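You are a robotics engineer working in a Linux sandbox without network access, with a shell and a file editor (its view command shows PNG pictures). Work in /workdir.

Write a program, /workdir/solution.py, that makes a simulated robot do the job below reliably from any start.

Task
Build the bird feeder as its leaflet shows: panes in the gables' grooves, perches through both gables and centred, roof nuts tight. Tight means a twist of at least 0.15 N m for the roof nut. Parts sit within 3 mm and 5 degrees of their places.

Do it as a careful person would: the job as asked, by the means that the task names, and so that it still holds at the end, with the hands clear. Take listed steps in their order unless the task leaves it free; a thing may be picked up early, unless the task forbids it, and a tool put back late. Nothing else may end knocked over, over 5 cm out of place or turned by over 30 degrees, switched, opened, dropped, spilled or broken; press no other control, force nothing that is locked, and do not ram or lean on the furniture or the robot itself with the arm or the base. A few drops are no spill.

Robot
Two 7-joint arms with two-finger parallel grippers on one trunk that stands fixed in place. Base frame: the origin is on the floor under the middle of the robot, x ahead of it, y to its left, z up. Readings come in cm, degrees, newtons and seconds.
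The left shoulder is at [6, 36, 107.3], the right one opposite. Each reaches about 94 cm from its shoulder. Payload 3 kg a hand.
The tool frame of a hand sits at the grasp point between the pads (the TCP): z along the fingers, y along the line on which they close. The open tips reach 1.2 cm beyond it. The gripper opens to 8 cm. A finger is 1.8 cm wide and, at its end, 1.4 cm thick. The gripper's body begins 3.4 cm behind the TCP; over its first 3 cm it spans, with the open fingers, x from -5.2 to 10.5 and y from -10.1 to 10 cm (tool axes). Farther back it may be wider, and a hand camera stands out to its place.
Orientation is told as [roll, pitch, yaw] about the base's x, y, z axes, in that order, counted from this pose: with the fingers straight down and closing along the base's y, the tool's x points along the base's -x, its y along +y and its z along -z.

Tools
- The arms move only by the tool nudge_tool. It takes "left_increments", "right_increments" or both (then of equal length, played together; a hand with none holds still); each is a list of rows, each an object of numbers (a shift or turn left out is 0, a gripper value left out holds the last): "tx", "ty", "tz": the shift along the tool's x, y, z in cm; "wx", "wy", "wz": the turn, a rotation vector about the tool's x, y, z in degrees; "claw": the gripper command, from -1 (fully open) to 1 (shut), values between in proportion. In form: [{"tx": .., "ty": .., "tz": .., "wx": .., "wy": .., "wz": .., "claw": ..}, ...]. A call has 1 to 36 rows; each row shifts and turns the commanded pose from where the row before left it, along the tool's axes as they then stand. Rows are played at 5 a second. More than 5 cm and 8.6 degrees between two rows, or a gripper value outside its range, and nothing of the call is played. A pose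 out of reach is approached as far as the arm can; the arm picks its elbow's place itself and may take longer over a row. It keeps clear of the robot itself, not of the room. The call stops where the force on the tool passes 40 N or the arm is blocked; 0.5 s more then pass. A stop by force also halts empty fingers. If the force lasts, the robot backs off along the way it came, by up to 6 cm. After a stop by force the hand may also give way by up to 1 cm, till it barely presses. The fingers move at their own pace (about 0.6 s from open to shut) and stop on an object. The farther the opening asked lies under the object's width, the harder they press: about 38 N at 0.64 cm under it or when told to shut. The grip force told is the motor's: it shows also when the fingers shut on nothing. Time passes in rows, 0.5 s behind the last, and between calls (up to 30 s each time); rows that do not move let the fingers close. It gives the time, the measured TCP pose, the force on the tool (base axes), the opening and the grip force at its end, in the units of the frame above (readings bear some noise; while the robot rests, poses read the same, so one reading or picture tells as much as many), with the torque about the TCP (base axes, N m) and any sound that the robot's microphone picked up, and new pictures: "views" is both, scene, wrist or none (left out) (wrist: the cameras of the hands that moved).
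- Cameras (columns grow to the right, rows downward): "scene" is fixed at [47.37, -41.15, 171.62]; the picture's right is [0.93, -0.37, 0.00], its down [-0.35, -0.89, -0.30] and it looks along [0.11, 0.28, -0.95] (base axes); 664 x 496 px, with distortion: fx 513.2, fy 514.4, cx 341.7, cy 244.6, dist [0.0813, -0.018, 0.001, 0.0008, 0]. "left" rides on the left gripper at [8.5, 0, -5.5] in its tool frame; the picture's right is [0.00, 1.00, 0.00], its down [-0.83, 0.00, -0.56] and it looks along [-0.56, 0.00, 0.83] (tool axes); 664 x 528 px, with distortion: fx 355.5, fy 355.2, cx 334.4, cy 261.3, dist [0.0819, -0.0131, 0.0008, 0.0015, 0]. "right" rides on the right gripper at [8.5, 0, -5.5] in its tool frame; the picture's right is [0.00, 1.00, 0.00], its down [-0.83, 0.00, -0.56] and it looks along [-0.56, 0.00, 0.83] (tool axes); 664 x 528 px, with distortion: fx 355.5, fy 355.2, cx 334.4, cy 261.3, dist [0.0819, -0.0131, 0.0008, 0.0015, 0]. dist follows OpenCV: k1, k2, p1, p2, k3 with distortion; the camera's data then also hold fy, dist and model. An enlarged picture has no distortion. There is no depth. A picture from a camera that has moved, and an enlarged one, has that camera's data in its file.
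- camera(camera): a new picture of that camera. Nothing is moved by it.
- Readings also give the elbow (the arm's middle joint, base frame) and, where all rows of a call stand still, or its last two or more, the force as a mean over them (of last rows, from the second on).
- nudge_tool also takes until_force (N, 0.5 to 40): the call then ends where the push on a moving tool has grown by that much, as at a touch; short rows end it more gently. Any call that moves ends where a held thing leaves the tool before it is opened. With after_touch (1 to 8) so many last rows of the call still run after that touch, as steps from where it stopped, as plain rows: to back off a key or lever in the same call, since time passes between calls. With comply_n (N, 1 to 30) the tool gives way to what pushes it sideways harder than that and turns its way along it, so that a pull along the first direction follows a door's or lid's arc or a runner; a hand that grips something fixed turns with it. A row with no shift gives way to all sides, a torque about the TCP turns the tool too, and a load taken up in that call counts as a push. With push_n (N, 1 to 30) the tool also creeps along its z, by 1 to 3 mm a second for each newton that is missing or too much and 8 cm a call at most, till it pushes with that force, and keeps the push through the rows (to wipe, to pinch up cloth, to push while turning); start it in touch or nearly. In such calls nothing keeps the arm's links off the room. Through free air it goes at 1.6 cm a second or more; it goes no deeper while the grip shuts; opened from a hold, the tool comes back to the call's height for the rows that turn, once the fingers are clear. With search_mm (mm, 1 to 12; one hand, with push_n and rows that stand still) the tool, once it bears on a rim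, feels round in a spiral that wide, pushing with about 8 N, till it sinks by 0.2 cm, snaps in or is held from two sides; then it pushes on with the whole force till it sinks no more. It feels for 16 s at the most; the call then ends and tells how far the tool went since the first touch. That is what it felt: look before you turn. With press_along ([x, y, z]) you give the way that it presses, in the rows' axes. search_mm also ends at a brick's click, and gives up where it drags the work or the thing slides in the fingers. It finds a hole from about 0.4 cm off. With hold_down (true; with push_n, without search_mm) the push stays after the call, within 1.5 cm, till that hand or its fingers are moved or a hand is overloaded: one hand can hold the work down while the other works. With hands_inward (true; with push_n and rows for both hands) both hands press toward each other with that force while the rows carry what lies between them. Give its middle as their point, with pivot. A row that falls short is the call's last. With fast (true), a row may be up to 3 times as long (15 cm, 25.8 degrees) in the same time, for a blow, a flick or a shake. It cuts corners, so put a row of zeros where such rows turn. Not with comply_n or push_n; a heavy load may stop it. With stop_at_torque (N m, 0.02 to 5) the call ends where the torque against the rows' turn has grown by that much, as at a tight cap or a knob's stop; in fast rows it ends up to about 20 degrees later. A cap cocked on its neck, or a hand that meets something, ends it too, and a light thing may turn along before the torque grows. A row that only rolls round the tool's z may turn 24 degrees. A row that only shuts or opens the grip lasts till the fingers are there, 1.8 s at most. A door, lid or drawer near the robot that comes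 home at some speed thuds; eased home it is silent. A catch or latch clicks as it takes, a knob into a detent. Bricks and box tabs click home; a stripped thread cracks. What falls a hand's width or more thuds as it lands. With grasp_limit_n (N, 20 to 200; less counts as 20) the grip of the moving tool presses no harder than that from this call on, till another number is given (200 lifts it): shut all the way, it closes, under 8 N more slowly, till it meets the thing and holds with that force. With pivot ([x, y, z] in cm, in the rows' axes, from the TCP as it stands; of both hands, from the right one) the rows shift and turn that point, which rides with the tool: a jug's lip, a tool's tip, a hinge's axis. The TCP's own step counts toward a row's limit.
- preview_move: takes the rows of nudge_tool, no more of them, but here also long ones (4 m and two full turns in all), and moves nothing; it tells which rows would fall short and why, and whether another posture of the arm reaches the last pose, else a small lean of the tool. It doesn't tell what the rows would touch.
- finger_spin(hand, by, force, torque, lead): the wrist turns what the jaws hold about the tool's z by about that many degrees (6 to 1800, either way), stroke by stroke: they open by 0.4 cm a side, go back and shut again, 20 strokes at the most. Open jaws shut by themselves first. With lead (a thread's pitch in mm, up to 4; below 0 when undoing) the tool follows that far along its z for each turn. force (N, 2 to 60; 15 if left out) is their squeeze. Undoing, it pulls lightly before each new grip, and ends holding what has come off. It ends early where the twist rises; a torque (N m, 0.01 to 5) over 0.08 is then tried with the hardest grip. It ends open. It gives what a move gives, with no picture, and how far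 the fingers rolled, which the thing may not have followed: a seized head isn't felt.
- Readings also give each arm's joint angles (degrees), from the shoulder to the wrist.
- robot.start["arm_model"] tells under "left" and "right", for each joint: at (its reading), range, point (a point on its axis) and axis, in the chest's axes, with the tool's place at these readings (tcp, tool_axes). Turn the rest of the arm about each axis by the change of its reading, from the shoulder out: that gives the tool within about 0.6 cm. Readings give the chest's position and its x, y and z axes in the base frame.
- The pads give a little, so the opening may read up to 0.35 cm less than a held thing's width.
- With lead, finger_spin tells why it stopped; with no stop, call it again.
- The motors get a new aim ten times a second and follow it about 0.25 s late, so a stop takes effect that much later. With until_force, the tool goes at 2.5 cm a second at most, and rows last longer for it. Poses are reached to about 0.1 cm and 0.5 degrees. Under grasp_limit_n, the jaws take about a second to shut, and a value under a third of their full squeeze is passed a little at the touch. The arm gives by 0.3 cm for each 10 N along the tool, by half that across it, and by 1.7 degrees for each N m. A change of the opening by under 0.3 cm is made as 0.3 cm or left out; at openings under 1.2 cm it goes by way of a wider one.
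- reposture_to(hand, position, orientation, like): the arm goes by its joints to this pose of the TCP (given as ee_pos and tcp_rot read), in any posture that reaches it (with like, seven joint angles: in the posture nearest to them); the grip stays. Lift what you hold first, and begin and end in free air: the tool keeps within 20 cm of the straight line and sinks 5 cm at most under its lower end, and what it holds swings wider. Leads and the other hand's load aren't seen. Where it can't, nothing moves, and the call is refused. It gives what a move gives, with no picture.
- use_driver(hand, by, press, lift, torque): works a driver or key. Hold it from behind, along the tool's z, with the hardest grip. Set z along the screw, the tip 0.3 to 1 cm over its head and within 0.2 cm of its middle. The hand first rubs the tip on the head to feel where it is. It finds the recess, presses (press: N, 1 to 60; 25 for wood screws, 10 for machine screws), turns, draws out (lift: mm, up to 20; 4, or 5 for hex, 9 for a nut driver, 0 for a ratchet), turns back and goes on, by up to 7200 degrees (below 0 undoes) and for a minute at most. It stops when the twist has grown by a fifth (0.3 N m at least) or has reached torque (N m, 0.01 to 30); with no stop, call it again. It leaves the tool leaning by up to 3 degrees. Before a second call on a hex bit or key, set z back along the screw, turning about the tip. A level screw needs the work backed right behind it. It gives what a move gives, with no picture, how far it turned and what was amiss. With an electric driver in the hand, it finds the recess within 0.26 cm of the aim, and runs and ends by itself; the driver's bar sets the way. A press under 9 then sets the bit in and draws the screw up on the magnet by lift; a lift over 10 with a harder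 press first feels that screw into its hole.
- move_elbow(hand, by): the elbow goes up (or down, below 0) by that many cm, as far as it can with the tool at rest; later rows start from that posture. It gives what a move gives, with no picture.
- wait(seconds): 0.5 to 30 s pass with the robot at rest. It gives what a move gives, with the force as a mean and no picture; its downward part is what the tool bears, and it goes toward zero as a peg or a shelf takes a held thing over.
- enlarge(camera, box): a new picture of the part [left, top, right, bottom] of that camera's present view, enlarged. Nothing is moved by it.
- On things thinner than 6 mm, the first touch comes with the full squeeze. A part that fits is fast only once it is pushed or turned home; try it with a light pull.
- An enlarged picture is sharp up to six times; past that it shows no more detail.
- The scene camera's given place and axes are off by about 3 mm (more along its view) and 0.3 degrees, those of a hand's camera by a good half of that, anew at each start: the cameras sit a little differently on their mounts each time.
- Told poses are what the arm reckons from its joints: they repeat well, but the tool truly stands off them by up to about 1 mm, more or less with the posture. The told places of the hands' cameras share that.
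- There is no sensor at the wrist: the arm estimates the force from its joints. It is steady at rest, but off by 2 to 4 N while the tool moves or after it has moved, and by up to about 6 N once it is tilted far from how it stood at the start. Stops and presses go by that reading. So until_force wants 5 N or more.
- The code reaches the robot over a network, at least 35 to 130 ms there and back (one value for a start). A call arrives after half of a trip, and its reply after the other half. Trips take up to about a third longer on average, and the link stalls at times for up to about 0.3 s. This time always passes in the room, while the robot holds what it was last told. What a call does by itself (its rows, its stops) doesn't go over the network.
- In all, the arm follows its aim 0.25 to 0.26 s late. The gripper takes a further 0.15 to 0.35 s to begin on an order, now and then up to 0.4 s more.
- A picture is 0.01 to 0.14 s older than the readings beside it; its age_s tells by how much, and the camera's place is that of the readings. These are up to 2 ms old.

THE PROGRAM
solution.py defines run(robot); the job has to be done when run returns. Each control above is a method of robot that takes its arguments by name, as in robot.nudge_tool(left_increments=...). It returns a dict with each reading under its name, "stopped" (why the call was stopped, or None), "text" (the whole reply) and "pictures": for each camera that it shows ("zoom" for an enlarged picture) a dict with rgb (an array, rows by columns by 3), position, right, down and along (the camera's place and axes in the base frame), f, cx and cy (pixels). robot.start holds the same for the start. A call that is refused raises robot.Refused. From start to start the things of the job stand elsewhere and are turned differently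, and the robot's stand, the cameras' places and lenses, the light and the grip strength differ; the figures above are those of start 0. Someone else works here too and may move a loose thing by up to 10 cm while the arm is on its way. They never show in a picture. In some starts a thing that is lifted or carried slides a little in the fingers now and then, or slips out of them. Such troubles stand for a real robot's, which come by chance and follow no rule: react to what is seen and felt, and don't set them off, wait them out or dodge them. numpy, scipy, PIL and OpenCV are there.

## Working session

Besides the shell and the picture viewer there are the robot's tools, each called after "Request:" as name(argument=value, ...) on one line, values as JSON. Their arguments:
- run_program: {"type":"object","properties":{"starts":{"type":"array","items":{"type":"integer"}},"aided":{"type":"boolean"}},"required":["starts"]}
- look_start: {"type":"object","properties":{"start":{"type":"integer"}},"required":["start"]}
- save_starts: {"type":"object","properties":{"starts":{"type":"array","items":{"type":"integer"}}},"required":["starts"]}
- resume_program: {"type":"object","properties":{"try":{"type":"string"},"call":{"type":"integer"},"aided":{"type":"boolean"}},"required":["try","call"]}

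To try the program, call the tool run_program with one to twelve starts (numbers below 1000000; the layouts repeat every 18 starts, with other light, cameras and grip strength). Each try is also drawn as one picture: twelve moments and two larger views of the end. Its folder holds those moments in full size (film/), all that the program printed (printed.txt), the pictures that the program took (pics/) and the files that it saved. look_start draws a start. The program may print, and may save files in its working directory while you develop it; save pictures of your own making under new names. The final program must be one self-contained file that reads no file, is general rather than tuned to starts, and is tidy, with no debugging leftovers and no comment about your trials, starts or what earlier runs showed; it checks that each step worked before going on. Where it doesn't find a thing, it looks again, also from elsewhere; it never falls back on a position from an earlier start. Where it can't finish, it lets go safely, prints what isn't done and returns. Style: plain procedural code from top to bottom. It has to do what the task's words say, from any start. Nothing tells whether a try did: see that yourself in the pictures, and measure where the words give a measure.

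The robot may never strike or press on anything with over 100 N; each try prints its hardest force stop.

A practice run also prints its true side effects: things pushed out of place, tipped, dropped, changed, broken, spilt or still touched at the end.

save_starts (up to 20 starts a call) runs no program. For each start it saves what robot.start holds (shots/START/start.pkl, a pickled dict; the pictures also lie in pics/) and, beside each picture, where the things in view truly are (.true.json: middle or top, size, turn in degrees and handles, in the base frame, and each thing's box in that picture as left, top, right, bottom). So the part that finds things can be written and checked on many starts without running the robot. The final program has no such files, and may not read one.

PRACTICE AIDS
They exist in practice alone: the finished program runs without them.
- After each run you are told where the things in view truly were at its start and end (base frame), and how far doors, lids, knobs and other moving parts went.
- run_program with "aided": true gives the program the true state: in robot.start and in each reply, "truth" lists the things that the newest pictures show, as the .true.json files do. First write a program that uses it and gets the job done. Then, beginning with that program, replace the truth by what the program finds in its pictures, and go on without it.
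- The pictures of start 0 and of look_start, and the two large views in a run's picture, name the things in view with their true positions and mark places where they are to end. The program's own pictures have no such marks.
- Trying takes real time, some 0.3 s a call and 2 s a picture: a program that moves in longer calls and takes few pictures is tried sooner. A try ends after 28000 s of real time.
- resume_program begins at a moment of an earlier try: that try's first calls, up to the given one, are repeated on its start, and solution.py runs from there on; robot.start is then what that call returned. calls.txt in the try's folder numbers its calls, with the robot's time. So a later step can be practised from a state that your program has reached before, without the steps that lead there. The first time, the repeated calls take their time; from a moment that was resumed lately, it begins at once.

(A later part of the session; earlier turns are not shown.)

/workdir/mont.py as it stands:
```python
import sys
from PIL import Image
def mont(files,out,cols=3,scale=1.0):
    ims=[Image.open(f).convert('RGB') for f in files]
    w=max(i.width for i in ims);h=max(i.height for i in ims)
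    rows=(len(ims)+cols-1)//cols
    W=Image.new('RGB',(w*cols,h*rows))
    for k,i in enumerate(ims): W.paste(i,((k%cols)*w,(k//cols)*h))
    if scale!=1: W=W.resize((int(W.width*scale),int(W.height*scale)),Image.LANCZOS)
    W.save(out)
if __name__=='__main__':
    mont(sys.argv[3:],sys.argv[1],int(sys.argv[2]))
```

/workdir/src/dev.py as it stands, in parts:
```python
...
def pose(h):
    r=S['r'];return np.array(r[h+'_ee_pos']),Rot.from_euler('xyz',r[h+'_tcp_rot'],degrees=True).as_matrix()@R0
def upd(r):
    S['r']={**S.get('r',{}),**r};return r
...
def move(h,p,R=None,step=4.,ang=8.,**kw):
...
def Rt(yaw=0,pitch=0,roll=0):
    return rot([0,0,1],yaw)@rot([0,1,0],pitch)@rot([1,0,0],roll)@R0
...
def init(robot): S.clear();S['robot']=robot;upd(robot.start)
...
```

Request:
run_program(starts=[1])

```text
start 1: the program ran to its end; ended at 59 s after 60 calls; force stops 0; side effects: none; picture: runs/005_start1/film.png
truly, at the start (base frame, cm): feeder floor middle [68.6, -11.9, 82.3], turned 175.0 degrees; gable middle [72.0, 7.4, 80.6], turned -13.0 degrees; seed fence middle [53.7, 11.6, 76.2], turned -103.0 degrees; window pane middle [62.2, 9.7, 78.1], turned -103.0 degrees; perch middle [54.4, -39.1, 75.6], turned -92.0 degrees; gable middle [77.8, 6.1, 80.6], turned -13.0 degrees; seed fence middle [57.8, 10.7, 76.2], turned -103.0 degrees; window pane middle [66.7, 8.6, 78.1], turned -103.0 degrees; perch middle [58.6, -39.3, 75.6], turned -92.0 degrees; seed ramp middle [63.9, -35.1, 75.0], turned -90.0 degrees; roof middle [75.4, -36.7, 76.6], turned -87.0 degrees; hanger bar middle [53.7, -11.2, 76.0], turned -109.0 degrees; roof nut middle [76.7, -21.2, 74.9], turned 7.0 degrees; roof nut middle [49.9, -39.2, 74.9], turned -13.0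 degrees; board rack middle [65.8, 8.8, 75.5], turned -103.0 degrees; dowel rest middle [56.5, -39.2, 74.8], turned -92.0 degrees
truly, at the end (base frame, cm): feeder floor middle [68.6, -11.9, 82.3], turned 175.0 degrees; gable middle [72.0, 7.4, 80.6], turned -13.0 degrees; seed fence middle [53.7, 11.6, 76.2], turned -103.0 degrees; window pane middle [62.2, 9.7, 78.1], turned -103.0 degrees; perch middle [54.4, -39.1, 75.6], turned -92.0 degrees; gable middle [77.8, 6.1, 80.6], turned -13.0 degrees; seed fence middle [57.8, 10.7, 76.2], turned -103.0 degrees; window pane middle [66.7, 8.6, 78.1], turned -103.0 degrees; perch middle [58.6, -39.3, 75.6], turned -92.0 degrees; seed ramp middle [63.9, -35.1, 75.0], turned -90.0 degrees; roof middle [75.4, -36.7, 76.6], turned -87.0 degrees; hanger bar middle [53.7, -11.2, 76.0], turned -109.0 degrees; roof nut middle [76.7, -21.2, 74.9], turned 7.0 degrees; roof nut middle [49.9, -39.2, 74.9], turned -13.0 degrees; board rack middle [65.8, 8.8, 75.5], turned -103.0 degrees; dowel rest middle [56.5, -39.2, 74.8], turned -92.0 degrees
0.8] 49.0
tz 0.03 [60.08, -15.62, 99.76] [-0.3, -0.5, -86.9] [-0.2, -2.4, -0.8] 49.8
tz 0.03 [60.08, -15.62, 99.75] [-0.3, -0.5, -86.9] [-0.2, -2.4, -0.8] 50.6
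tz 0.03 [60.06, -15.63, 99.64] [-0.3, -0.5, -86.9] [-1.3, -1.8, -0.4] 51.4
tz 0.03 [60.06, -15.64, 99.64] [-0.3, -0.5, -86.9] [-1.2, -1.8, -0.4] 52.2
tz 0.03 [60.06, -15.63, 99.64] [-0.3, -0.5, -86.9] [-1.3, -1.6, -0.2] 53.0
tz 0.03 [60.06, -15.64, 99.64] [-0.3, -0.5, -86.9] [-1.2, -1.8, -0.2] 53.8
tz 0 [60.06, -15.63, 99.64] [-0.3, -0.5, -86.9] [-1.3, -1.7, -0.3] 54.6
tz 0 [60.06, -15.64, 99.64] [-0.3, -0.5, -86.9] [-1.2, -1.6, -0.4] 55.4
tz 0 [60.06, -15.63, 99.64] [-0.3, -0.5, -86.9] [-1.2, -1.6, -0.4] 56.2
tz 0 [60.06, -15.63, 99.64] [-0.3, -0.5, -86.9] [-1.5, -1.7, -0.4] 57.0
tz 0 [60.06, -15.63, 99.64] [-0.3, -0.5, -86.9] [-1.2, -1.7, -0.5] 57.8
tz 0 [60.06, -15.64, 99.64] [-0.3, -0.5, -86.9] [-1.3, -1.5, -0.4] 58.6
t: 58.6
left_ee_pos: [52.71, 14.16, 104.49]
left_tcp_rot: [0.0, 0.0, 0.0]
left_force: [-1.8, 0.5, 1.2]
left_mean force: [-1.69, 0.39, 1.26]
left_wrist_torque: [-0.11, -0.18, 0.17]
left_finger_gap: 7.99
left_grasp_force: 0.1
left_joint angles: [20.3, -3.8, 4.7, 127.1, 0.4, 56.7, 24.8]
left_elbow: [11.5, 33.21, 139.39]
right_ee_pos: [60.06, -15.64, 99.64]
right_tcp_rot: [-0.3, -0.5, -86.9]
right_force: [-1.3, -1.5, -0.4]
right_mean force: [-1.25, -1.67, -0.35]
right_wrist_torque: [0.05, -0.19, 0.1]
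right_finger_gap: 7.99
right_grasp_force: 0.1
right_joint angles: [-47.9, 84.5, 103.2, 110.9, -80.1, 100.8, -208.5]
right_elbow: [32.87, -53.78, 112.21]
right joints allow a turn about the tool's z of: [360.0, 0.0]
chest position: [0.01, -0.0, 107.29]
chest axes: [[1.0, 0.0, 0.0], [0.0, 1.0, 0.0], [0.0, 0.0, 1.0]]
{'stopped': None, 'text': 'right hand would fall short: row 1 (row 1: joint 2, 7 at its end (1 is at the shoulder); short by 38.1 cm and 0.0 degrees; another posture of the arm reaches the last pose)', 'right hand would fall short': 'row 1 (row 1: joint 2, 7 at its end (1 is at the shoulder); short by 38.1 cm and 0.0 degrees; another posture of the arm reaches the last pose)', 'pictures': {}}
{'stopped': None, 'text': 'right hand would fall short: row 1 (row 1: joint 2, 7 at its end (1 is at the shoulder); short by 2.1 cm and 0.0 degrees; another posture of the arm reaches the last pose)', 'right hand would fall short': 'row 1 (row 1: joint 2, 7 at its end (1 is at the shoulder); short by 2.1 cm and 0.0 degrees; another posture of the arm reaches the last pose)', 'pictures': {}}
```

```bash
cd /workdir; cat runs/005_start1/printed.txt | grep -v truly
```

```text
move right [ 60 -15 100] err [-0.04 -0.06  0.04] [0. 0. 0.] F [-0.3, 0.2, 0.0] q [7.6, 9.8, 14.1, 117.2, -2.9, 53.3, 23.2] t 2.6
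  settled [ 59.95 -15.06 100.04] [0.0, 0.0, 0.0] cam world off [ 0.09  0.03 -0.02] [ 0.041 -0.009  0.038] [0.01, -0.0, 107.29] [-0.2, -0.1, -0.5]
move right [ 60 -15 100] err [0.02 0.14 0.05] [-0.1 -0.   0.1] F [-2.2, 0.2, -1.8] q [1.4, 10.4, 20.8, 116.8, -4.6, 53.6, -65.6] t 8.1
  settled [ 60.03 -14.86 100.05] [0.0, 0.1, 90.1] cam world off [ 0.075  0.02  -0.015] [0.052 0.037 0.015] [0.01, -0.0, 107.29] [-2.1, 0.2, -2.0]
move right [ 60 -15 100] err [-0.02 -0.07  0.2 ] [ 0.4   -0.4   -0.001] F [-1.2, -1.3, -0.5] q [-50.9, 66.2, 94.6, 112.1, -66.3, 84.7, -208.8] t 15.2
  settled [ 60.01 -15.07 100.02] [-0.1, 0.1, -90.1] cam world off [ 0.076  0.06  -0.025] [-0.011 -0.026 -0.004] [0.01, -0.0, 107.29] [-0.4, -1.9, -1.8]
move right [ 70 -35  95] err [-9.56 19.1   4.83] [ 22.895  22.66  -84.061] F [-0.4, -2.3, 1.4] q [-47.2, 88.7, 105.6, 111.2, -84.3, 104.2, -208.9] t 18.0
  settled [ 60.42 -15.89  99.83] [1.0, -0.8, -86.3] cam world off [ 0.109  0.048 -0.05 ] [-0.058 -0.038 -0.044] [0.01, -0.0, 107.29] [-0.2, -2.4, 0.9]
move right [ 50 -10  95] err [10.23 -5.76  4.78] [-22.2   -25.11  -83.903] F [-0.7, -1.5, 1.5] q [-43.8, 98.7, 111.5, 111.3, -91.6, 113.1, -208.9] t 20.7
  settled [ 60.23 -15.76  99.79] [0.8, -0.5, -85.9] cam world off [ 0.108  0.04  -0.025] [-0.016 -0.004  0.012] [0.01, -0.0, 107.29] [-0.5, -1.7, 1.4]
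move right [ 60 -15 100] err [ 0.23 -0.76 -0.21] [  0.269  -1.002 -85.894] F [-0.5, -1.9, 1.4] q [-43.8, 98.7, 111.5, 111.3, -91.6, 113.2, -208.9] t 23.2
  settled [ 60.23 -15.76  99.79] [0.8, -0.5, -85.9] cam world off [ 0.108  0.04  -0.025] [-0.018 -0.008  0.009] [0.01, -0.0, 107.29] [-0.7, -1.6, 1.3]
[60.23, -15.76, 99.79] [0.8, -0.5, -85.9]
[60.23, -15.76, 99.79] [0.8, -0.5, -85.9]
[60.23, -15.76, 99.79] [0.8, -0.5, -85.9]
[60.23, -15.76, 99.79] [0.8, -0.5, -85.9]
tx 0.03 [60.21, -15.78, 99.77] [0.8, -0.6, -85.9] [1.1, -2.3, -1.2] 30.4
tx 0.03 [60.23, -15.73, 99.77] [0.8, -0.6, -85.9] [0.8, -2.1, -0.3] 31.2
tx 0.03 [60.23, -15.74, 99.74] [0.8, -0.6, -85.9] [1.0, -3.8, 0.1] 32.0
tx 0.03 [60.27, -15.72, 99.76] [0.8, -0.6, -85.9] [-0.9, -2.6, -0.7] 32.8
tx 0.03 [60.26, -15.71, 99.76] [0.8, -0.5, -85.9] [-0.9, -2.8, -0.6] 33.6
tx 0.03 [60.2, -15.65, 99.75] [0.8, -0.5, -85.9] [-0.7, -1.0, -0.6] 34.5
ty -0.03 [60.21, -15.65, 99.75] [0.8, -0.5, -85.9] [-0.7, -0.8, -0.5] 35.4
ty -0.03 [60.12, -15.63, 99.77] [0.8, -0.6, -85.9] [-1.1, -1.2, -1.2] 36.2
ty -0.03 [60.12, -15.64, 99.76] [0.8, -0.5, -85.9] [-0.6, -1.4, -1.1] 37.0
ty -0.03 [60.13, -15.65, 99.77] [0.8, -0.6, -85.9] [-0.8, -0.2, -1.2] 37.8
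ty -0.03 [60.06, -15.65, 99.77] [0.8, -0.5, -85.9] [-0.5, 0.4, 0.8] 38.6
ty -0.03 [60.06, -15.63, 99.77] [0.8, -0.5, -85.9] [-1.0, 0.4, 0.7] 39.4
wz 0.15 [60.06, -15.65, 99.74] [0.7, -0.5, -85.9] [-0.6, 0.6, -1.0] 40.2
wz 0.15 [60.05, -15.62, 99.77] [0.7, -0.6, -86.4] [0.2, -1.2, 0.0] 41.0
wz 0.15 [60.07, -15.63, 99.74] [0.7, -0.6, -86.4] [0.7, -1.8, -0.5] 41.8
wz 0.15 [60.06, -15.63, 99.76] [0.7, -0.5, -86.4] [0.8, -1.9, -0.6] 42.6
wz 0.15 [60.06, -15.63, 99.75] [0.7, -0.5, -86.9] [0.7, -0.6, -0.4] 43.4
wz 0.15 [60.06, -15.63, 99.76] [0.7, -0.5, -86.9] [0.5, -0.9, -0.5] 44.2
wx 0.15 [60.06, -15.63, 99.76] [0.7, -0.5, -86.9] [0.8, -0.7, -0.4] 45.0
wx 0.15 [60.06, -15.63, 99.76] [0.7, -0.6, -86.9] [0.3, -0.7, -0.4] 45.8
wx 0.15 [60.06, -15.62, 99.75] [0.2, -0.5, -86.9] [0.5, -0.9, -0.3] 46.6
wx 0.15 [60.07, -15.63, 99.76] [0.2, -0.5, -86.9] [0.8, -1.0, -0.2] 47.4
wx 0.15 [60.07, -15.63, 99.76] [0.2, -0.5, -86.9] [0.7, -0.8, -0.4] 48.2
wx 0.15 [60.08, -15.63, 99.75] [-0.3, -0.5, -86.9] [0.1, -2.3, -0.8] 49.0
tz 0.03 [60.08, -15.62, 99.76] [-0.3, -0.5, -86.9] [-0.2, -2.4, -0.8] 49.8
tz 0.03 [60.08, -15.62, 99.75] [-0.3, -0.5, -86.9] [-0.2, -2.4, -0.8] 50.6
tz 0.03 [60.06, -15.63, 99.64] [-0.3, -0.5, -86.9] [-1.3, -1.8, -0.4] 51.4
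tz 0.03 [60.06, -15.64, 99.64] [-0.3, -0.5, -86.9] [-1.2, -1.8, -0.4] 52.2
tz 0.03 [60.06, -15.63, 99.64] [-0.3, -0.5, -86.9] [-1.3, -1.6, -0.2] 53.0
tz 0.03 [60.06, -15.64, 99.64] [-0.3, -0.5, -86.9] [-1.2, -1.8, -0.2] 53.8
tz 0 [60.06, -15.63, 99.64] [-0.3, -0.5, -86.9] [-1.3, -1.7, -0.3] 54.6
tz 0 [60.06, -15.64, 99.64] [-0.3, -0.5, -86.9] [-1.2, -1.6, -0.4] 55.4
tz 0 [60.06, -15.63, 99.64] [-0.3, -0.5, -86.9] [-1.2, -1.6, -0.4] 56.2
tz 0 [60.06, -15.63, 99.64] [-0.3, -0.5, -86.9] [-1.5, -1.7, -0.4] 57.0
tz 0 [60.06, -15.63, 99.64] [-0.3, -0.5, -86.9] [-1.2, -1.7, -0.5] 57.8
tz 0 [60.06, -15.64, 99.64] [-0.3, -0.5, -86.9] [-1.3, -1.5, -0.4] 58.6
t: 58.6
left_ee_pos: [52.71, 14.16, 104.49]
left_tcp_rot: [0.0, 0.0, 0.0]
left_force: [-1.8, 0.5, 1.2]
left_mean force: [-1.69, 0.39, 1.26]
left_wrist_torque: [-0.11, -0.18, 0.17]
left_finger_gap: 7.99
left_grasp_force: 0.1
left_joint angles: [20.3, -3.8, 4.7, 127.1, 0.4, 56.7, 24.8]
left_elbow: [11.5, 33.21, 139.39]
right_ee_pos: [60.06, -15.64, 99.64]
right_tcp_rot: [-0.3, -0.5, -86.9]
right_force: [-1.3, -1.5, -0.4]
right_mean force: [-1.25, -1.67, -0.35]
right_wrist_torque: [0.05, -0.19, 0.1]
right_finger_gap: 7.99
right_grasp_force: 0.1
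right_joint angles: [-47.9, 84.5, 103.2, 110.9, -80.1, 100.8, -208.5]
right_elbow: [32.87, -53.78, 112.21]
right joints allow a turn about the tool's z of: [360.0, 0.0]
chest position: [0.01, -0.0, 107.29]
chest axes: [[1.0, 0.0, 0.0], [0.0, 1.0, 0.0], [0.0, 0.0, 1.0]]
{'stopped': None, 'text': 'right hand would fall short: row 1 (row 1: joint 2, 7 at its end (1 is at the shoulder); short by 38.1 cm and 0.0 degrees; another posture of the arm reaches the last pose)', 'right hand would fall short': 'row 1 (row 1: joint 2, 7 at its end (1 is at the shoulder); short by 38.1 cm and 0.0 degrees; another posture of the arm reaches the last pose)', 'pictures': {}}
{'stopped': None, 'text': 'right hand would fall short: row 1 (row 1: joint 2, 7 at its end (1 is at the shoulder); short by 2.1 cm and 0.0 degrees; another posture of the arm reaches the last pose)', 'right hand would fall short': 'row 1 (row 1: joint 2, 7 at its end (1 is at the shoulder); short by 2.1 cm and 0.0 degrees; another posture of the arm reaches the last pose)', 'pictures': {}}
```

```bash
cd /workdir; cat > src/e3.py <<'E'
def run(robot):
    init(robot)
    h='right'
    move(h,[62,-15,90],Rt(20))
    p0,Ra=pose(h)
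    def go(rows,tag):
        r=upd(robot.nudge_tool(right_increments=rows));p,R=pose(h)
        print(tag,Ra.T@(p-p0),np.degrees(Rot.from_matrix(Ra.T@R).as_rotvec()).round(1),r[h+'_force'],r['t'])
    go([{},{}],'still')
    for k,v in [('tx',.03),('ty',-.03),('wz',.15),('wx',.15),('tz',.03),('tz',0)]:
        for i in range(6): go([{k:v}],f'{k} {v}')
    move(h,[62,-15,90],Rt(20));go([{},{}],'still');p0,Ra=pose(h)
    for i in range(5): go([{'tx':.03,'tz':-.4},{'tz':.2},{'tz':.2},{}],'zig x')
    for i in range(5): go([{'ty':.03,'tz':-.4},{'tz':.2},{'tz':.2},{}],'zig y')
    for i in range(5): go([{'wz':.1,'tz':-.4},{'tz':.2},{'tz':.2},{}],'zig wz')
    for i in range(5): go([{'wz':2.1,'tz':-.4},{'tz':.2,'wz':-2},{'tz':.2},{}],'zig wz2')
    for i in range(8): go([{'tz':.3}],'down')
    for i in range(4): go([{'tz':-.1}]*5,'up')
    for i in range(4): go([{'tz':.05}]*10,'down')
    r=upd(robot.nudge_tool(right_increments=[{'tz':-.5}]*4,until_force=6));print(r['text'])
E
cat src/dev.py src/e3.py > solution.py
```

```text
(no output)
```

Request:
run_program(starts=[1])

```text
start 1: the program ran to its end; ended at 87 s after 77 calls; force stops 0; side effects: none; picture: runs/006_start1/film.png
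truly, at the start (base frame, cm): feeder floor middle [68.6, -11.9, 82.3], turned 175.0 degrees; gable middle [72.0, 7.4, 80.6], turned -13.0 degrees; seed fence middle [53.7, 11.6, 76.2], turned -103.0 degrees; window pane middle [62.2, 9.7, 78.1], turned -103.0 degrees; perch middle [54.4, -39.1, 75.6], turned -92.0 degrees; gable middle [77.8, 6.1, 80.6], turned -13.0 degrees; seed fence middle [57.8, 10.7, 76.2], turned -103.0 degrees; window pane middle [66.7, 8.6, 78.1], turned -103.0 degrees; perch middle [58.6, -39.3, 75.6], turned -92.0 degrees; seed ramp middle [63.9, -35.1, 75.0], turned -90.0 degrees; roof middle [75.4, -36.7, 76.6], turned -87.0 degrees; hanger bar middle [53.7, -11.2, 76.0], turned -109.0 degrees; roof nut middle [76.7, -21.2, 74.9], turned 7.0 degrees; roof nut middle [49.9, -39.2, 74.9], turned -13.0 degrees; board rack middle [65.8, 8.8, 75.5], turned -103.0 degrees; dowel rest middle [56.5, -39.2, 74.8], turned -92.0 degrees
truly, at the end (base frame, cm): feeder floor middle [68.6, -11.9, 82.3], turned 175.0 degrees; gable middle [72.0, 7.4, 80.6], turned -13.0 degrees; seed fence middle [53.7, 11.6, 76.2], turned -103.0 degrees; window pane middle [62.2, 9.7, 78.1], turned -103.0 degrees; perch middle [54.4, -39.1, 75.6], turned -92.0 degrees; gable middle [77.8, 6.1, 80.6], turned -13.0 degrees; seed fence middle [57.8, 10.7, 76.2], turned -103.0 degrees; window pane middle [66.7, 8.6, 78.1], turned -103.0 degrees; perch middle [58.6, -39.3, 75.6], turned -92.0 degrees; seed ramp middle [63.9, -35.1, 75.0], turned -90.0 degrees; roof middle [75.4, -36.7, 76.6], turned -87.0 degrees; hanger bar middle [53.7, -11.2, 76.0], turned -109.0 degrees; roof nut middle [76.7, -21.2, 74.9], turned 7.0 degrees; roof nut middle [49.9, -39.2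, 74.9], turned -13.0 degrees; board rack middle [65.8, 8.8, 75.5], turned -103.0 degrees; dowel rest middle [56.5, -39.2, 74.8], turned -92.0 degrees
188  0.154 -0.041] [0. 0. 0.] [0.3, -3.3, -2.1] 48.2
zig wz [ 0.176  0.16  -0.041] [0. 0. 0.] [0.0, -3.2, -0.8] 49.6
zig wz [ 0.163  0.166 -0.031] [0. 0. 0.] [-0.2, -1.3, 0.8] 51.0
zig wz [ 0.153  0.162 -0.031] [0.  0.  0.5] [0.2, -0.7, -1.0] 52.4
zig wz [ 0.157  0.153 -0.031] [0.  0.  0.5] [-1.9, -1.6, 1.4] 53.8
zig wz [ 0.144  0.159 -0.061] [0.  0.  0.5] [-0.1, -2.8, 0.9] 55.2
zig wz2 [ 0.144  0.159 -0.041] [0.  0.  0.5] [-0.4, -3.6, 0.7] 56.6
zig wz2 [ 0.138  0.146 -0.001] [0.  0.  0.6] [0.3, -1.4, -1.1] 58.0
zig wz2 [ 0.141  0.137 -0.061] [ 0.  -0.1  0.7] [-0.9, -4.0, -1.0] 59.4
zig wz2 [ 0.135  0.156 -0.051] [-0.1 -0.1  0.8] [-0.2, -3.1, -0.8] 60.8
zig wz2 [ 0.135  0.156 -0.041] [-0.1 -0.1  1.1] [0.3, -0.5, 0.9] 62.2
down [0.157 0.155 0.259] [-0.1 -0.1  1.1] [0.0, -1.9, 1.9] 63.0
down [0.126 0.155 0.559] [-0.1 -0.1  1.1] [-2.7, -3.0, 1.5] 63.9
down [0.152 0.177 0.859] [-0.1 -0.1  1.1] [-2.1, -2.2, 1.0] 64.7
down [0.149 0.187 1.159] [-0.1 -0.1  1.1] [-0.6, -1.6, 0.9] 65.5
down [0.14  0.186 1.459] [-0.1 -0.1  1.1] [-1.4, -2.6, 2.0] 66.2
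down [0.134 0.174 1.749] [-0.1 -0.1  1.1] [0.5, -1.5, 0.5] 67.1
down [0.131 0.185 2.059] [-0.1 -0.1  1.1] [0.1, 0.1, 0.7] 67.9
down [0.151 0.194 2.349] [-0.1 -0.1  1.1] [-0.8, -1.5, 0.8] 68.7
up [0.128 0.193 1.819] [-0.1 -0.1  1.1] [0.1, -1.9, -1.4] 70.3
up [0.146 0.166 1.339] [-0.1 -0.1  1.1] [-0.5, -2.4, -2.2] 71.9
up [0.136 0.16  0.849] [-0.1 -0.1  1.1] [-0.2, -2.0, -3.2] 73.5
up [0.129 0.145 0.359] [-0.1 -0.1  1.1] [-0.6, -2.0, -1.2] 75.1
down [0.143 0.141 0.859] [-0.1 -0.1  1.1] [-1.0, -2.1, -0.8] 77.7
down [0.15  0.157 1.399] [-0.1 -0.1  1.1] [-1.0, -1.3, 1.0] 80.3
down [0.157 0.172 1.809] [-0.1 -0.1  1.1] [0.1, -2.3, -0.2] 83.1
down [0.142 0.158 2.309] [-0.1 -0.1  1.1] [-2.0, -1.7, 0.1] 85.7
t: 87.1
left_ee_pos: [52.72, 14.16, 104.49]
left_tcp_rot: [0.0, 0.0, 0.0]
left_force: [-1.3, 0.6, -0.5]
left_wrist_torque: [-0.11, -0.31, 0.25]
left_finger_gap: 7.99
left_grasp_force: 0.1
left_joint angles: [20.3, -3.8, 4.7, 127.1, 0.4, 56.7, 24.8]
left_elbow: [11.51, 33.19, 139.39]
right_ee_pos: [61.85, -14.96, 89.49]
right_tcp_rot: [-0.2, -0.3, 18.9]
right_force: [0.3, -1.6, -1.3]
right_wrist_torque: [0.1, -0.05, 0.07]
right_finger_gap: 7.99
right_grasp_force: 0.1
right_joint angles: [10.1, 22.0, 10.9, 117.2, -6.5, 41.1, 6.2]
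right_elbow: [24.8, -31.09, 133.59]
right joints allow a turn about the tool's z of: [120.0, -250.0]
chest position: [0.01, -0.0, 107.29]
chest axes: [[1.0, 0.0, 0.0], [0.0, 1.0, 0.0], [0.0, 0.0, 1.0]]
```

```bash
cd /workdir; cat runs/006_start1/printed.txt | grep -v truly | head -80
```

```text
move right [ 62 -15  90] err [-0.03  0.02  0.03] [-0.316 -0.009  0.2  ] F [-0.4, -1.6, -0.6] q [9.7, 21.8, 11.3, 116.5, -6.7, 42.4, 5.0] t 2.2
still [ 0.022 -0.002  0.04 ] [ 0.  -0.2  0.1] [0.1, -1.8, -0.9] 3.4
tx 0.03 [ 0.022 -0.002  0.04 ] [ 0.  -0.2  0.1] [-0.1, -1.9, -1.0] 4.1
tx 0.03 [ 0.022 -0.002  0.04 ] [ 0.  -0.2  0.1] [-0.1, -1.8, -1.0] 5.0
tx 0.03 [ 0.022 -0.002  0.04 ] [ 0.  -0.2  0.1] [0.2, -2.0, -1.3] 5.8
tx 0.03 [0.116 0.032 0.02 ] [ 0.  -0.2  0.1] [0.2, -2.9, -0.9] 6.6
tx 0.03 [0.116 0.032 0.03 ] [ 0.  -0.2  0.1] [0.1, -2.9, -1.1] 7.4
tx 0.03 [0.119 0.023 0.03 ] [ 0.  -0.2  0.1] [0.3, -3.0, -0.9] 8.2
ty -0.03 [ 0.139 -0.002  0.04 ] [ 0.  -0.2  0. ] [-0.3, -2.8, -1.0] 9.0
ty -0.03 [ 0.163 -0.068  0.041] [ 0.  -0.2  0.1] [0.1, -3.1, -1.1] 9.8
ty -0.03 [ 0.16  -0.058  0.041] [ 0.  -0.2  0.1] [0.0, -3.1, -1.0] 10.6
ty -0.03 [ 0.163 -0.068  0.041] [ 0.  -0.2  0.1] [0.0, -3.0, -1.2] 11.4
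ty -0.03 [ 0.172 -0.149  0.051] [ 0.  -0.2  0.1] [0.8, -2.6, -0.7] 12.2
ty -0.03 [ 0.172 -0.149  0.051] [ 0.  -0.2  0.1] [0.8, -2.6, -0.5] 13.0
wz 0.15 [ 0.182 -0.146  0.051] [ 0.  -0.2  0.1] [0.6, -2.6, -0.6] 13.8
wz 0.15 [ 0.182 -0.146  0.051] [ 0.  -0.2  0.6] [1.0, -2.2, 0.1] 14.6
wz 0.15 [ 0.182 -0.146  0.051] [ 0.  -0.2  0.6] [1.0, -2.2, 0.2] 15.4
wz 0.15 [ 0.182 -0.146  0.051] [ 0.  -0.2  0.6] [0.9, -2.4, 0.2] 16.2
wz 0.15 [ 0.182 -0.146  0.061] [-0.  -0.2  1. ] [0.6, -2.0, 0.2] 17.0
wz 0.15 [ 0.182 -0.146  0.051] [-0.  -0.2  1.1] [0.4, -1.8, 0.3] 17.8
wx 0.15 [ 0.182 -0.146  0.051] [-0.  -0.2  1.1] [0.5, -1.9, 0.4] 18.6
wx 0.15 [ 0.182 -0.146  0.051] [-0.  -0.2  1.1] [0.5, -2.0, 0.3] 19.4
wx 0.15 [ 0.182 -0.146  0.051] [-0.  -0.2  1.1] [0.5, -2.0, 0.1] 20.2
wx 0.15 [ 0.182 -0.146  0.051] [0.5 0.  1. ] [-0.2, -2.3, -0.2] 21.0
wx 0.15 [ 0.178 -0.137  0.061] [0.5 0.  1.1] [-0.3, -2.2, 0.0] 21.9
wx 0.15 [ 0.178 -0.137  0.051] [0.5 0.  1.1] [-0.2, -2.3, 0.1] 22.7
tz 0.03 [ 0.178 -0.137  0.051] [0.5 0.  1.1] [-0.2, -2.4, 0.0] 23.5
tz 0.03 [ 0.178 -0.137  0.051] [0.5 0.  1.1] [-0.3, -2.3, -0.1] 24.3
tz 0.03 [ 0.178 -0.137  0.051] [0.5 0.  1.1] [-0.3, -2.3, -0.1] 25.1
tz 0.03 [ 0.172 -0.149  0.141] [0.5 0.  1.1] [0.5, -2.4, 0.0] 25.9
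tz 0.03 [ 0.172 -0.149  0.131] [0.5 0.  1.1] [0.5, -2.5, 0.0] 26.7
tz 0.03 [ 0.172 -0.149  0.131] [0.5 0.  1.1] [0.4, -2.3, 0.2] 27.5
tz 0 [ 0.172 -0.149  0.131] [0.5 0.  1.1] [0.7, -2.6, 0.2] 28.3
tz 0 [ 0.172 -0.149  0.131] [0.5 0.  1.1] [0.4, -2.4, 0.0] 29.1
tz 0 [ 0.172 -0.149  0.131] [0.5 0.  1.1] [0.5, -2.3, 0.1] 29.9
tz 0 [ 0.172 -0.149  0.131] [0.5 0.  1.1] [0.6, -2.4, 0.1] 30.7
tz 0 [ 0.172 -0.149  0.131] [0.5 0.  1.1] [0.5, -2.3, 0.2] 31.5
tz 0 [ 0.172 -0.149  0.131] [0.5 0.  1.1] [0.4, -2.2, 0.1] 32.3
move right [ 62 -15  90] err [ 0.02 -0.03 -0.11] [-0.248 -0.197  0.1  ] F [-0.3, -2.9, 0.3] q [9.6, 21.9, 11.3, 116.6, -6.7, 42.0, 4.9] t 33.1
still [-0.03  -0.063  0.14 ] [ 0.  -0.2  0.1] [0.0, -2.9, 0.2] 34.1
zig x [ 0.013 -0.006 -0.04 ] [0. 0. 0.] [-1.3, -3.0, -0.2] 35.5
zig x [0.073 0.005 0.01 ] [0. 0. 0.] [1.2, -2.1, -1.0] 36.9
zig x [ 0.082  0.009 -0.02 ] [0. 0. 0.] [-0.3, -1.8, -0.4] 38.3
zig x [ 0.091  0.012 -0.08 ] [0. 0. 0.] [0.6, -0.8, -0.2] 39.7
zig x [ 0.157  0.036 -0.07 ] [0. 0. 0.] [-0.7, -2.4, 1.2] 41.2
zig y [ 0.144  0.042 -0.06 ] [0. 0. 0.] [-0.3, -0.7, 1.4] 42.6
zig y [ 0.131  0.048 -0.05 ] [0. 0. 0.] [0.9, -0.4, -0.4] 44.0
zig y [ 0.131  0.048 -0.1  ] [0. 0. 0.] [-0.1, -2.1, -1.9] 45.4
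zig y [ 0.111  0.104 -0.081] [0. 0. 0.] [-1.7, -1.3, -0.5] 46.8
zig y [ 0.188  0.154 -0.041] [0. 0. 0.] [0.3, -3.3, -2.1] 48.2
zig wz [ 0.176  0.16  -0.041] [0. 0. 0.] [0.0, -3.2, -0.8] 49.6
zig wz [ 0.163  0.166 -0.031] [0. 0. 0.] [-0.2, -1.3, 0.8] 51.0
zig wz [ 0.153  0.162 -0.031] [0.  0.  0.5] [0.2, -0.7, -1.0] 52.4
zig wz [ 0.157  0.153 -0.031] [0.  0.  0.5] [-1.9, -1.6, 1.4] 53.8
zig wz [ 0.144  0.159 -0.061] [0.  0.  0.5] [-0.1, -2.8, 0.9] 55.2
zig wz2 [ 0.144  0.159 -0.041] [0.  0.  0.5] [-0.4, -3.6, 0.7] 56.6
zig wz2 [ 0.138  0.146 -0.001] [0.  0.  0.6] [0.3, -1.4, -1.1] 58.0
zig wz2 [ 0.141  0.137 -0.061] [ 0.  -0.1  0.7] [-0.9, -4.0, -1.0] 59.4
zig wz2 [ 0.135  0.156 -0.051] [-0.1 -0.1  0.8] [-0.2, -3.1, -0.8] 60.8
zig wz2 [ 0.135  0.156 -0.041] [-0.1 -0.1  1.1] [0.3, -0.5, 0.9] 62.2
down [0.157 0.155 0.259] [-0.1 -0.1  1.1] [0.0, -1.9, 1.9] 63.0
down [0.126 0.155 0.559] [-0.1 -0.1  1.1] [-2.7, -3.0, 1.5] 63.9
down [0.152 0.177 0.859] [-0.1 -0.1  1.1] [-2.1, -2.2, 1.0] 64.7
down [0.149 0.187 1.159] [-0.1 -0.1  1.1] [-0.6, -1.6, 0.9] 65.5
down [0.14  0.186 1.459] [-0.1 -0.1  1.1] [-1.4, -2.6, 2.0] 66.2
down [0.134 0.174 1.749] [-0.1 -0.1  1.1] [0.5, -1.5, 0.5] 67.1
down [0.131 0.185 2.059] [-0.1 -0.1  1.1] [0.1, 0.1, 0.7] 67.9
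down [0.151 0.194 2.349] [-0.1 -0.1  1.1] [-0.8, -1.5, 0.8] 68.7
up [0.128 0.193 1.819] [-0.1 -0.1  1.1] [0.1, -1.9, -1.4] 70.3
up [0.146 0.166 1.339] [-0.1 -0.1  1.1] [-0.5, -2.4, -2.2] 71.9
up [0.136 0.16  0.849] [-0.1 -0.1  1.1] [-0.2, -2.0, -3.2] 73.5
up [0.129 0.145 0.359] [-0.1 -0.1  1.1] [-0.6, -2.0, -1.2] 75.1
down [0.143 0.141 0.859] [-0.1 -0.1  1.1] [-1.0, -2.1, -0.8] 77.7
down [0.15  0.157 1.399] [-0.1 -0.1  1.1] [-1.0, -1.3, 1.0] 80.3
down [0.157 0.172 1.809] [-0.1 -0.1  1.1] [0.1, -2.3, -0.2] 83.1
down [0.142 0.158 2.309] [-0.1 -0.1  1.1] [-2.0, -1.7, 0.1] 85.7
t: 87.1
left_ee_pos: [52.72, 14.16, 104.49]
left_tcp_rot: [0.0, 0.0, 0.0]
left_force: [-1.3, 0.6, -0.5]
```

```bash
cd /workdir; cat > geo.py <<'E'
# dev: parametric geometry fit
import numpy as np, cv2, pickle
from scipy.spatial import ConvexHull
from scipy.spatial.transform import Rotation as Rot
from scipy.optimize import least_squares
np.set_printoptions(precision=3,suppress=True,linewidth=200)
def frame(p=(0,0,0),rv=(0,0,0)):
    T=np.eye(4);T[:3,:3]=Rot.from_rotvec(np.radians(rv)).as_matrix();T[:3,3]=p;return T
def ap(T,P): return P@T[:3,:3].T+T[:3,3]
def seg(a,b,r=0.,n=24):
    a=np.array(a,float);b=np.array(b,float);t=np.linspace(.08,.92,n)[:,None]
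    return np.c_[a+(b-a)*t,np.tile((b-a)/np.linalg.norm(b-a),(n,1)),np.full(n,r)]
def loop(pts,n=24): return np.vstack([seg(pts[i],pts[(i+1)%len(pts)],n=n) for i in range(len(pts))])
def rect(x0,x1,y0,y1,z,n=24): return loop([(x0,y0,z),(x1,y0,z),(x1,y1,z),(x0,y1,z)],n)
def ring(c,ax,r,n=32):
    a=np.linspace(0,2*np.pi,n,endpoint=False)[:,None];u=np.eye(3)[(ax+1)%3];v=np.eye(3)[(ax+2)%3]
    return np.c_[np.array(c)+r*(np.cos(a)*u+np.sin(a)*v),-np.sin(a)*u+np.cos(a)*v,np.zeros(n)]
def rod(a,b,r,n=24): return np.vstack([seg(a,b,r,n),seg(a,b,-r,n)])
def prism(prof,x0,x1,n=24):
    A=[(x0,y,z) for y,z in prof];B=[(x1,y,z) for y,z in prof]
    return np.vstack([loop(A,n//2),loop(B,n//2)]+[seg(a,b,n=n) for a,b in zip(A,B)]),np.array(A+B)
def boxv(x0,x1,y0,y1,z0,z1): return np.array([(x,y,z) for x in (x0,x1) for y in (y0,y1) for z in (z0,z1)])
def camT(p):
    T=np.eye(4);T[:3,:3]=Rot.from_matrix(np.array([p['right'],p['down'],p['along']]).T).as_matrix();T[:3,3]=p['position'];return T
def project(E,T,C,p):
    M=np.linalg.inv(C)@T;X=ap(M,E[:,:3]);t=E[:,3:6]@M[:3,:3].T
    s=np.cross(t,X);s/=np.linalg.norm(s,axis=1,keepdims=True);X=X+s*E[:,6:7]
    f=lambda X:X[:,:2]/X[:,2:]*p['f']+[p['cx'],p['cy']]
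    u=f(X);d=f(X+t*.01)-u;d/=np.linalg.norm(d,axis=1,keepdims=True)+1e-12
    return u,d,ap(C,X)
def hidden(X,c,solids,m):
    out=np.zeros(len(X),bool)
    for V in solids:
        eq=ConvexHull(V).equations;a=X@eq[:,:3].T+eq[:,3]-m;b=(c-X)@eq[:,:3].T
        t=-a/np.where(abs(b)<1e-9,1e-9,b)
        out|=np.where(b<0,t,0).max(1).clip(0)<np.where(b>=0,t,1).min(1).clip(None,1)
    return out
def search(img,u,d,L):
    n=np.c_[-d[:,1],d[:,0]];s=np.arange(-L-1,L+1.01,.5)
    prof=0
    for k in (-2,0,2):
        q=(u[:,None]+n[:,None]*s[None,:,None]+d[:,None]*k).astype(np.float32)
        prof=prof+cv2.remap(img,q[...,0],q[...,1],cv2.INTER_CUBIC,borderMode=cv2.BORDER_REPLICATE)/3
    g=np.linalg.norm(prof[:,2:]-prof[:,:-2],axis=2);s=s[1:-1]
    pk=(g[:,1:-1]>=g[:,:-2])&(g[:,1:-1]>g[:,2:]);sc=np.where(pk,np.sqrt(g[:,1:-1])*np.exp(-(s[1:-1]/L)**2*1.5),0)
    j=sc.argmax(1)+1;i=np.arange(len(u));a,b,c=g[i,j-1],g[i,j],g[i,j+1]
    off=s[j]+.25*(a-c)/np.minimum(a-2*b+c,-1e-6)
    return u+n*off[:,None],n,np.where(sc.max(1)>0,b,0)
def fit(build,par,pose0,pics,free='xyzw',Ls=(12,7,4,3,3),out=None,occl=(),mount=None,persig=(.06,.06)):
    names=list(par);x=np.r_[[par[k] for k in names],np.zeros(6),np.zeros(6*len(pics))];n0=len(names);x0=x.copy()
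    sig=np.r_[np.full(n0,.3),[.5,.5,.5 if 'z' in free else 1e-4,*([2,2] if 't' in free else [1e-4]*2),2],np.tile([persig[0]]*3+[persig[1]]*3,len(pics))]
    imgs=[cv2.GaussianBlur(p['rgb'].astype(np.float32),(0,0),.9) for p in pics]
    M=np.eye(4) if mount is None else mount
    def st(x):
        E,sol=build(**dict(zip(names,x[:n0])));T=pose0@frame(x[n0:n0+3],x[n0+3:n0+6])
        return E,sol,T,[camT(p)@M@frame(x[n0+6+6*i:n0+9+6*i],x[n0+9+6*i:n0+12+6*i]) for i,p in enumerate(pics)]
    for L in Ls:
        E,sol,T,Cs=st(x);obs=[]
        for p,C,img in zip(pics,Cs,imgs):
            u,d,X=project(E,T,C,p);h,w=img.shape[:2]
            ok=(u[:,0]>5)&(u[:,0]<w-5)&(u[:,1]>5)&(u[:,1]<h-5)&~hidden(X,C[:3,3],[ap(T,V) for V in sol],-.01)&~hidden(X,C[:3,3],occl,.1)
            idx=np.nonzero(ok)[0];q,n,g=search(img,u[idx],d[idx],L);k=g>3
            obs.append((idx[k],q[k],n[k],np.minimum(1,g[k]/10)))
        def res(x):
            E,sol,T,Cs=st(x)
            r=np.concatenate([((project(E[i],T,C,p)[0]-q)*n).sum(1)*w for (i,q,n,w),p,C in zip(obs,pics,Cs)])
            c=L/5;return np.r_[np.sign(r)*c*np.sqrt(np.log1p((r/c)**2)),(x-x0)/sig]
        x=least_squares(res,x,x_scale=np.minimum(sig,.1),max_nfev=8).x
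    E,sol,T,Cs=st(x);print({k:round(float(v),3) for k,v in zip(names,x)},'pose',T[:3,3],np.degrees(Rot.from_matrix(T[:3,:3]).as_rotvec()),'rms',np.sqrt(np.mean(res(x)**2)))
    print(x[n0+6:].reshape(-1,6))
    if out:
        ims=[]
        for (i,q,n,w),p,C in zip(obs,pics,Cs):
            im=np.zeros((528,664,3),np.uint8);im[:p['rgb'].shape[0],:p['rgb'].shape[1]]=p['rgb'][...,::-1];u=project(E[i],T,C,p)[0];r=abs(((u-q)*n).sum(1))
            for a,b in zip(u,r): cv2.circle(im,(int(round(a[0])),int(round(a[1]))),1,(0,255,0) if b<1 else (0,0,255),-1)
            ims.append(im)
        while len(ims)%3: ims.append(ims[0]*0)
        cv2.imwrite(out,np.vstack([np.hstack(ims[i:i+3]) for i in range(0,len(ims),3)]))
    return T
def floor(W,H,g0,g1,gy,f0,f1,fx,rx,rr,top,tr,dg,df,L=8.5):
    E,V=prism([(-W,0),(W,0),(W,H),(-W,H)],-L,L);E=[E];S=[V]
    for s in (-1,1):
        E+=[rect(s*g0,s*g1,-gy,gy,H),rect(-fx,fx,s*f0,s*f1,H),rod((s*rx,0,H),(s*rx,0,15),rr),ring((s*rx,0,top),2,tr)]
    return np.vstack(E),S
def ramp(W,H,w,h,hx,hr,L=6):
    E,V=prism([(-W,0),(W,0),(W,h),(w,H),(-w,H),(-W,h)],-L,L)
    return np.vstack([E,ring((hx,0,H),2,hr),ring((-hx,0,H),2,hr)]),[V]
def bar(W,H,hx,hr,lx,lr,L=5.5):
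    E,V=prism([(-W,0),(W,0),(W,H),(-W,H)],-L,L)
    return np.vstack([E,ring((hx,0,H),2,hr),ring((-hx,0,H),2,hr),rod((lx,0,1),(lx,0,2.5),lr),rod((-lx,0,1),(-lx,0,2.5),lr)]),[V]
def roof(w,H,zj,zb,ye,ze,yb,hx,hr,L=9.5):
    E,V=prism([(-w,zb),(w,zb),(w,H),(-w,H)],-L,L);E=[E];S=[V]
    for s in (-1,1):
        e,V=prism([(s*w,zj),(s*ye,ze),(s*yb,0),(s*w,zb)],-L,L);E+=[e,ring((s*hx,0,H),2,hr)];S+=[V]
    return np.vstack(E),S
def perch(r,L=9.5,rt=.3,tl=.5):
    return np.vstack([rod((-L+tl,0,0),(L-tl,0,0),r,60),ring((L,0,0),0,rt),ring((-L,0,0),0,rt)]),[]
def nut(H,r,hr,rk,rb,hb): return np.vstack([ring((0,0,H),2,r,64),ring((0,0,H),2,hr),rod((0,0,hb+.1),(0,0,H-.2),rk),rod((0,0,0),(0,0,hb),rb)]),[]
if __name__=='__main__':
    D=pickle.load(open('runs/004_start1/shots.pkl','rb'))
    def P(*ns): return [D[n.split('.')[0]]['pics'][int(n.split('.')[1])] for n in ns]
    fit(floor,dict(W=5.7,H=2,g0=6.15,g1=7.45,gy=4.05,f0=4.25,f1=4.95,fx=5.55,rx=4.4,rr=.3,top=16.55,tr=.2,dg=1,df=1),frame((68.75,-11.8,74),(0,0,-4.6)),P('f1.0','f2.0','f3.0','f4.0','f1.1','f3.1'),out='pics/a.png')
    fit(ramp,dict(W=1.7,H=2,w=.6,h=1,hx=4.4,hr=.38),frame((64.05,-35.1,74),(0,0,-90)),P('r1.0','r2.0','r3.0'),out='pics/b.png')
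    fit(bar,dict(W=.8,H=.8,hx=4.4,hr=.4,lx=1.1,lr=.3),frame((53.85,-11.25,74),(0,0,-109)),P('b1.0','b2.0','b3.0'),out='pics/c.png')
    fit(roof,dict(w=.9,H=5.28,zj=3.9,zb=3.28,ye=7.35,ze=.55,yb=7.1,hx=4.4,hr=.38),frame((75.5,-36.75,74),(0,0,-87.2)),P('o1.0','o2.0','o3.0'),out='pics/d.png')
E
python3 geo.py; python3 mont.py pics/e.png 1 pics/b.png pics/c.png pics/d.png
```

```text
{'W': 5.693, 'H': 1.994, 'g0': 6.161, 'g1': 7.446, 'gy': 4.066, 'f0': 4.261, 'f1': 4.96, 'fx': 5.571, 'rx': 4.405, 'rr': 0.299, 'top': 16.594, 'tr': 0.2, 'dg': 1.0, 'df': 1.0} pose [ 68.765 -11.911  73.939] [ 0.   -0.   -4.59] rms 0.19828704064207803
[[ 0.033 -0.007  0.016  0.039 -0.011 -0.021]
 [ 0.098 -0.008 -0.031  0.02  -0.139 -0.039]
 [-0.034 -0.055 -0.061  0.079  0.027  0.02 ]
 [ 0.018 -0.059 -0.058  0.077 -0.07   0.003]
 [ 0.037  0.009  0.056  0.052 -0.025 -0.002]
 [-0.011 -0.044  0.024  0.02  -0.005 -0.002]]
{'W': 1.697, 'H': 1.994, 'w': 0.609, 'h': 1.006, 'hx': 4.409, 'hr': 0.386} pose [ 64.081 -35.067  73.951] [ -0.      0.    -89.812] rms 0.27627123503955847
[[-0.011 -0.086 -0.062  0.016 -0.037 -0.047]
 [ 0.056  0.014 -0.046 -0.033  0.009  0.   ]
 [ 0.044 -0.012  0.008  0.017  0.021  0.005]]
{'W': 0.791, 'H': 0.786, 'hx': 4.403, 'hr': 0.391, 'lx': 1.103, 'lr': 0.293} pose [ 53.861 -11.246  73.971] [  -0.    -0.  -108.9] rms 0.2529014522948586
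[[ 0.024  0.004  0.018 -0.001  0.007  0.001]
 [-0.005  0.014 -0.035  0.013  0.007 -0.002]
 [ 0.002 -0.038 -0.014  0.002  0.021  0.026]]
{'w': 0.904, 'H': 5.177, 'zj': 3.964, 'zb': 3.169, 'ye': 7.384, 'ze': 0.479, 'yb': 7.062, 'hx': 4.413, 'hr': 0.377} pose [ 75.535 -36.742  74.014] [  0.     -0.    -86.952] rms 0.3410935337736787
[[ 0.06  -0.001 -0.047  0.01   0.021  0.004]
 [ 0.039 -0.009  0.019  0.029  0.019  0.047]
 [-0.028 -0.077 -0.061  0.042  0.039  0.012]]
```

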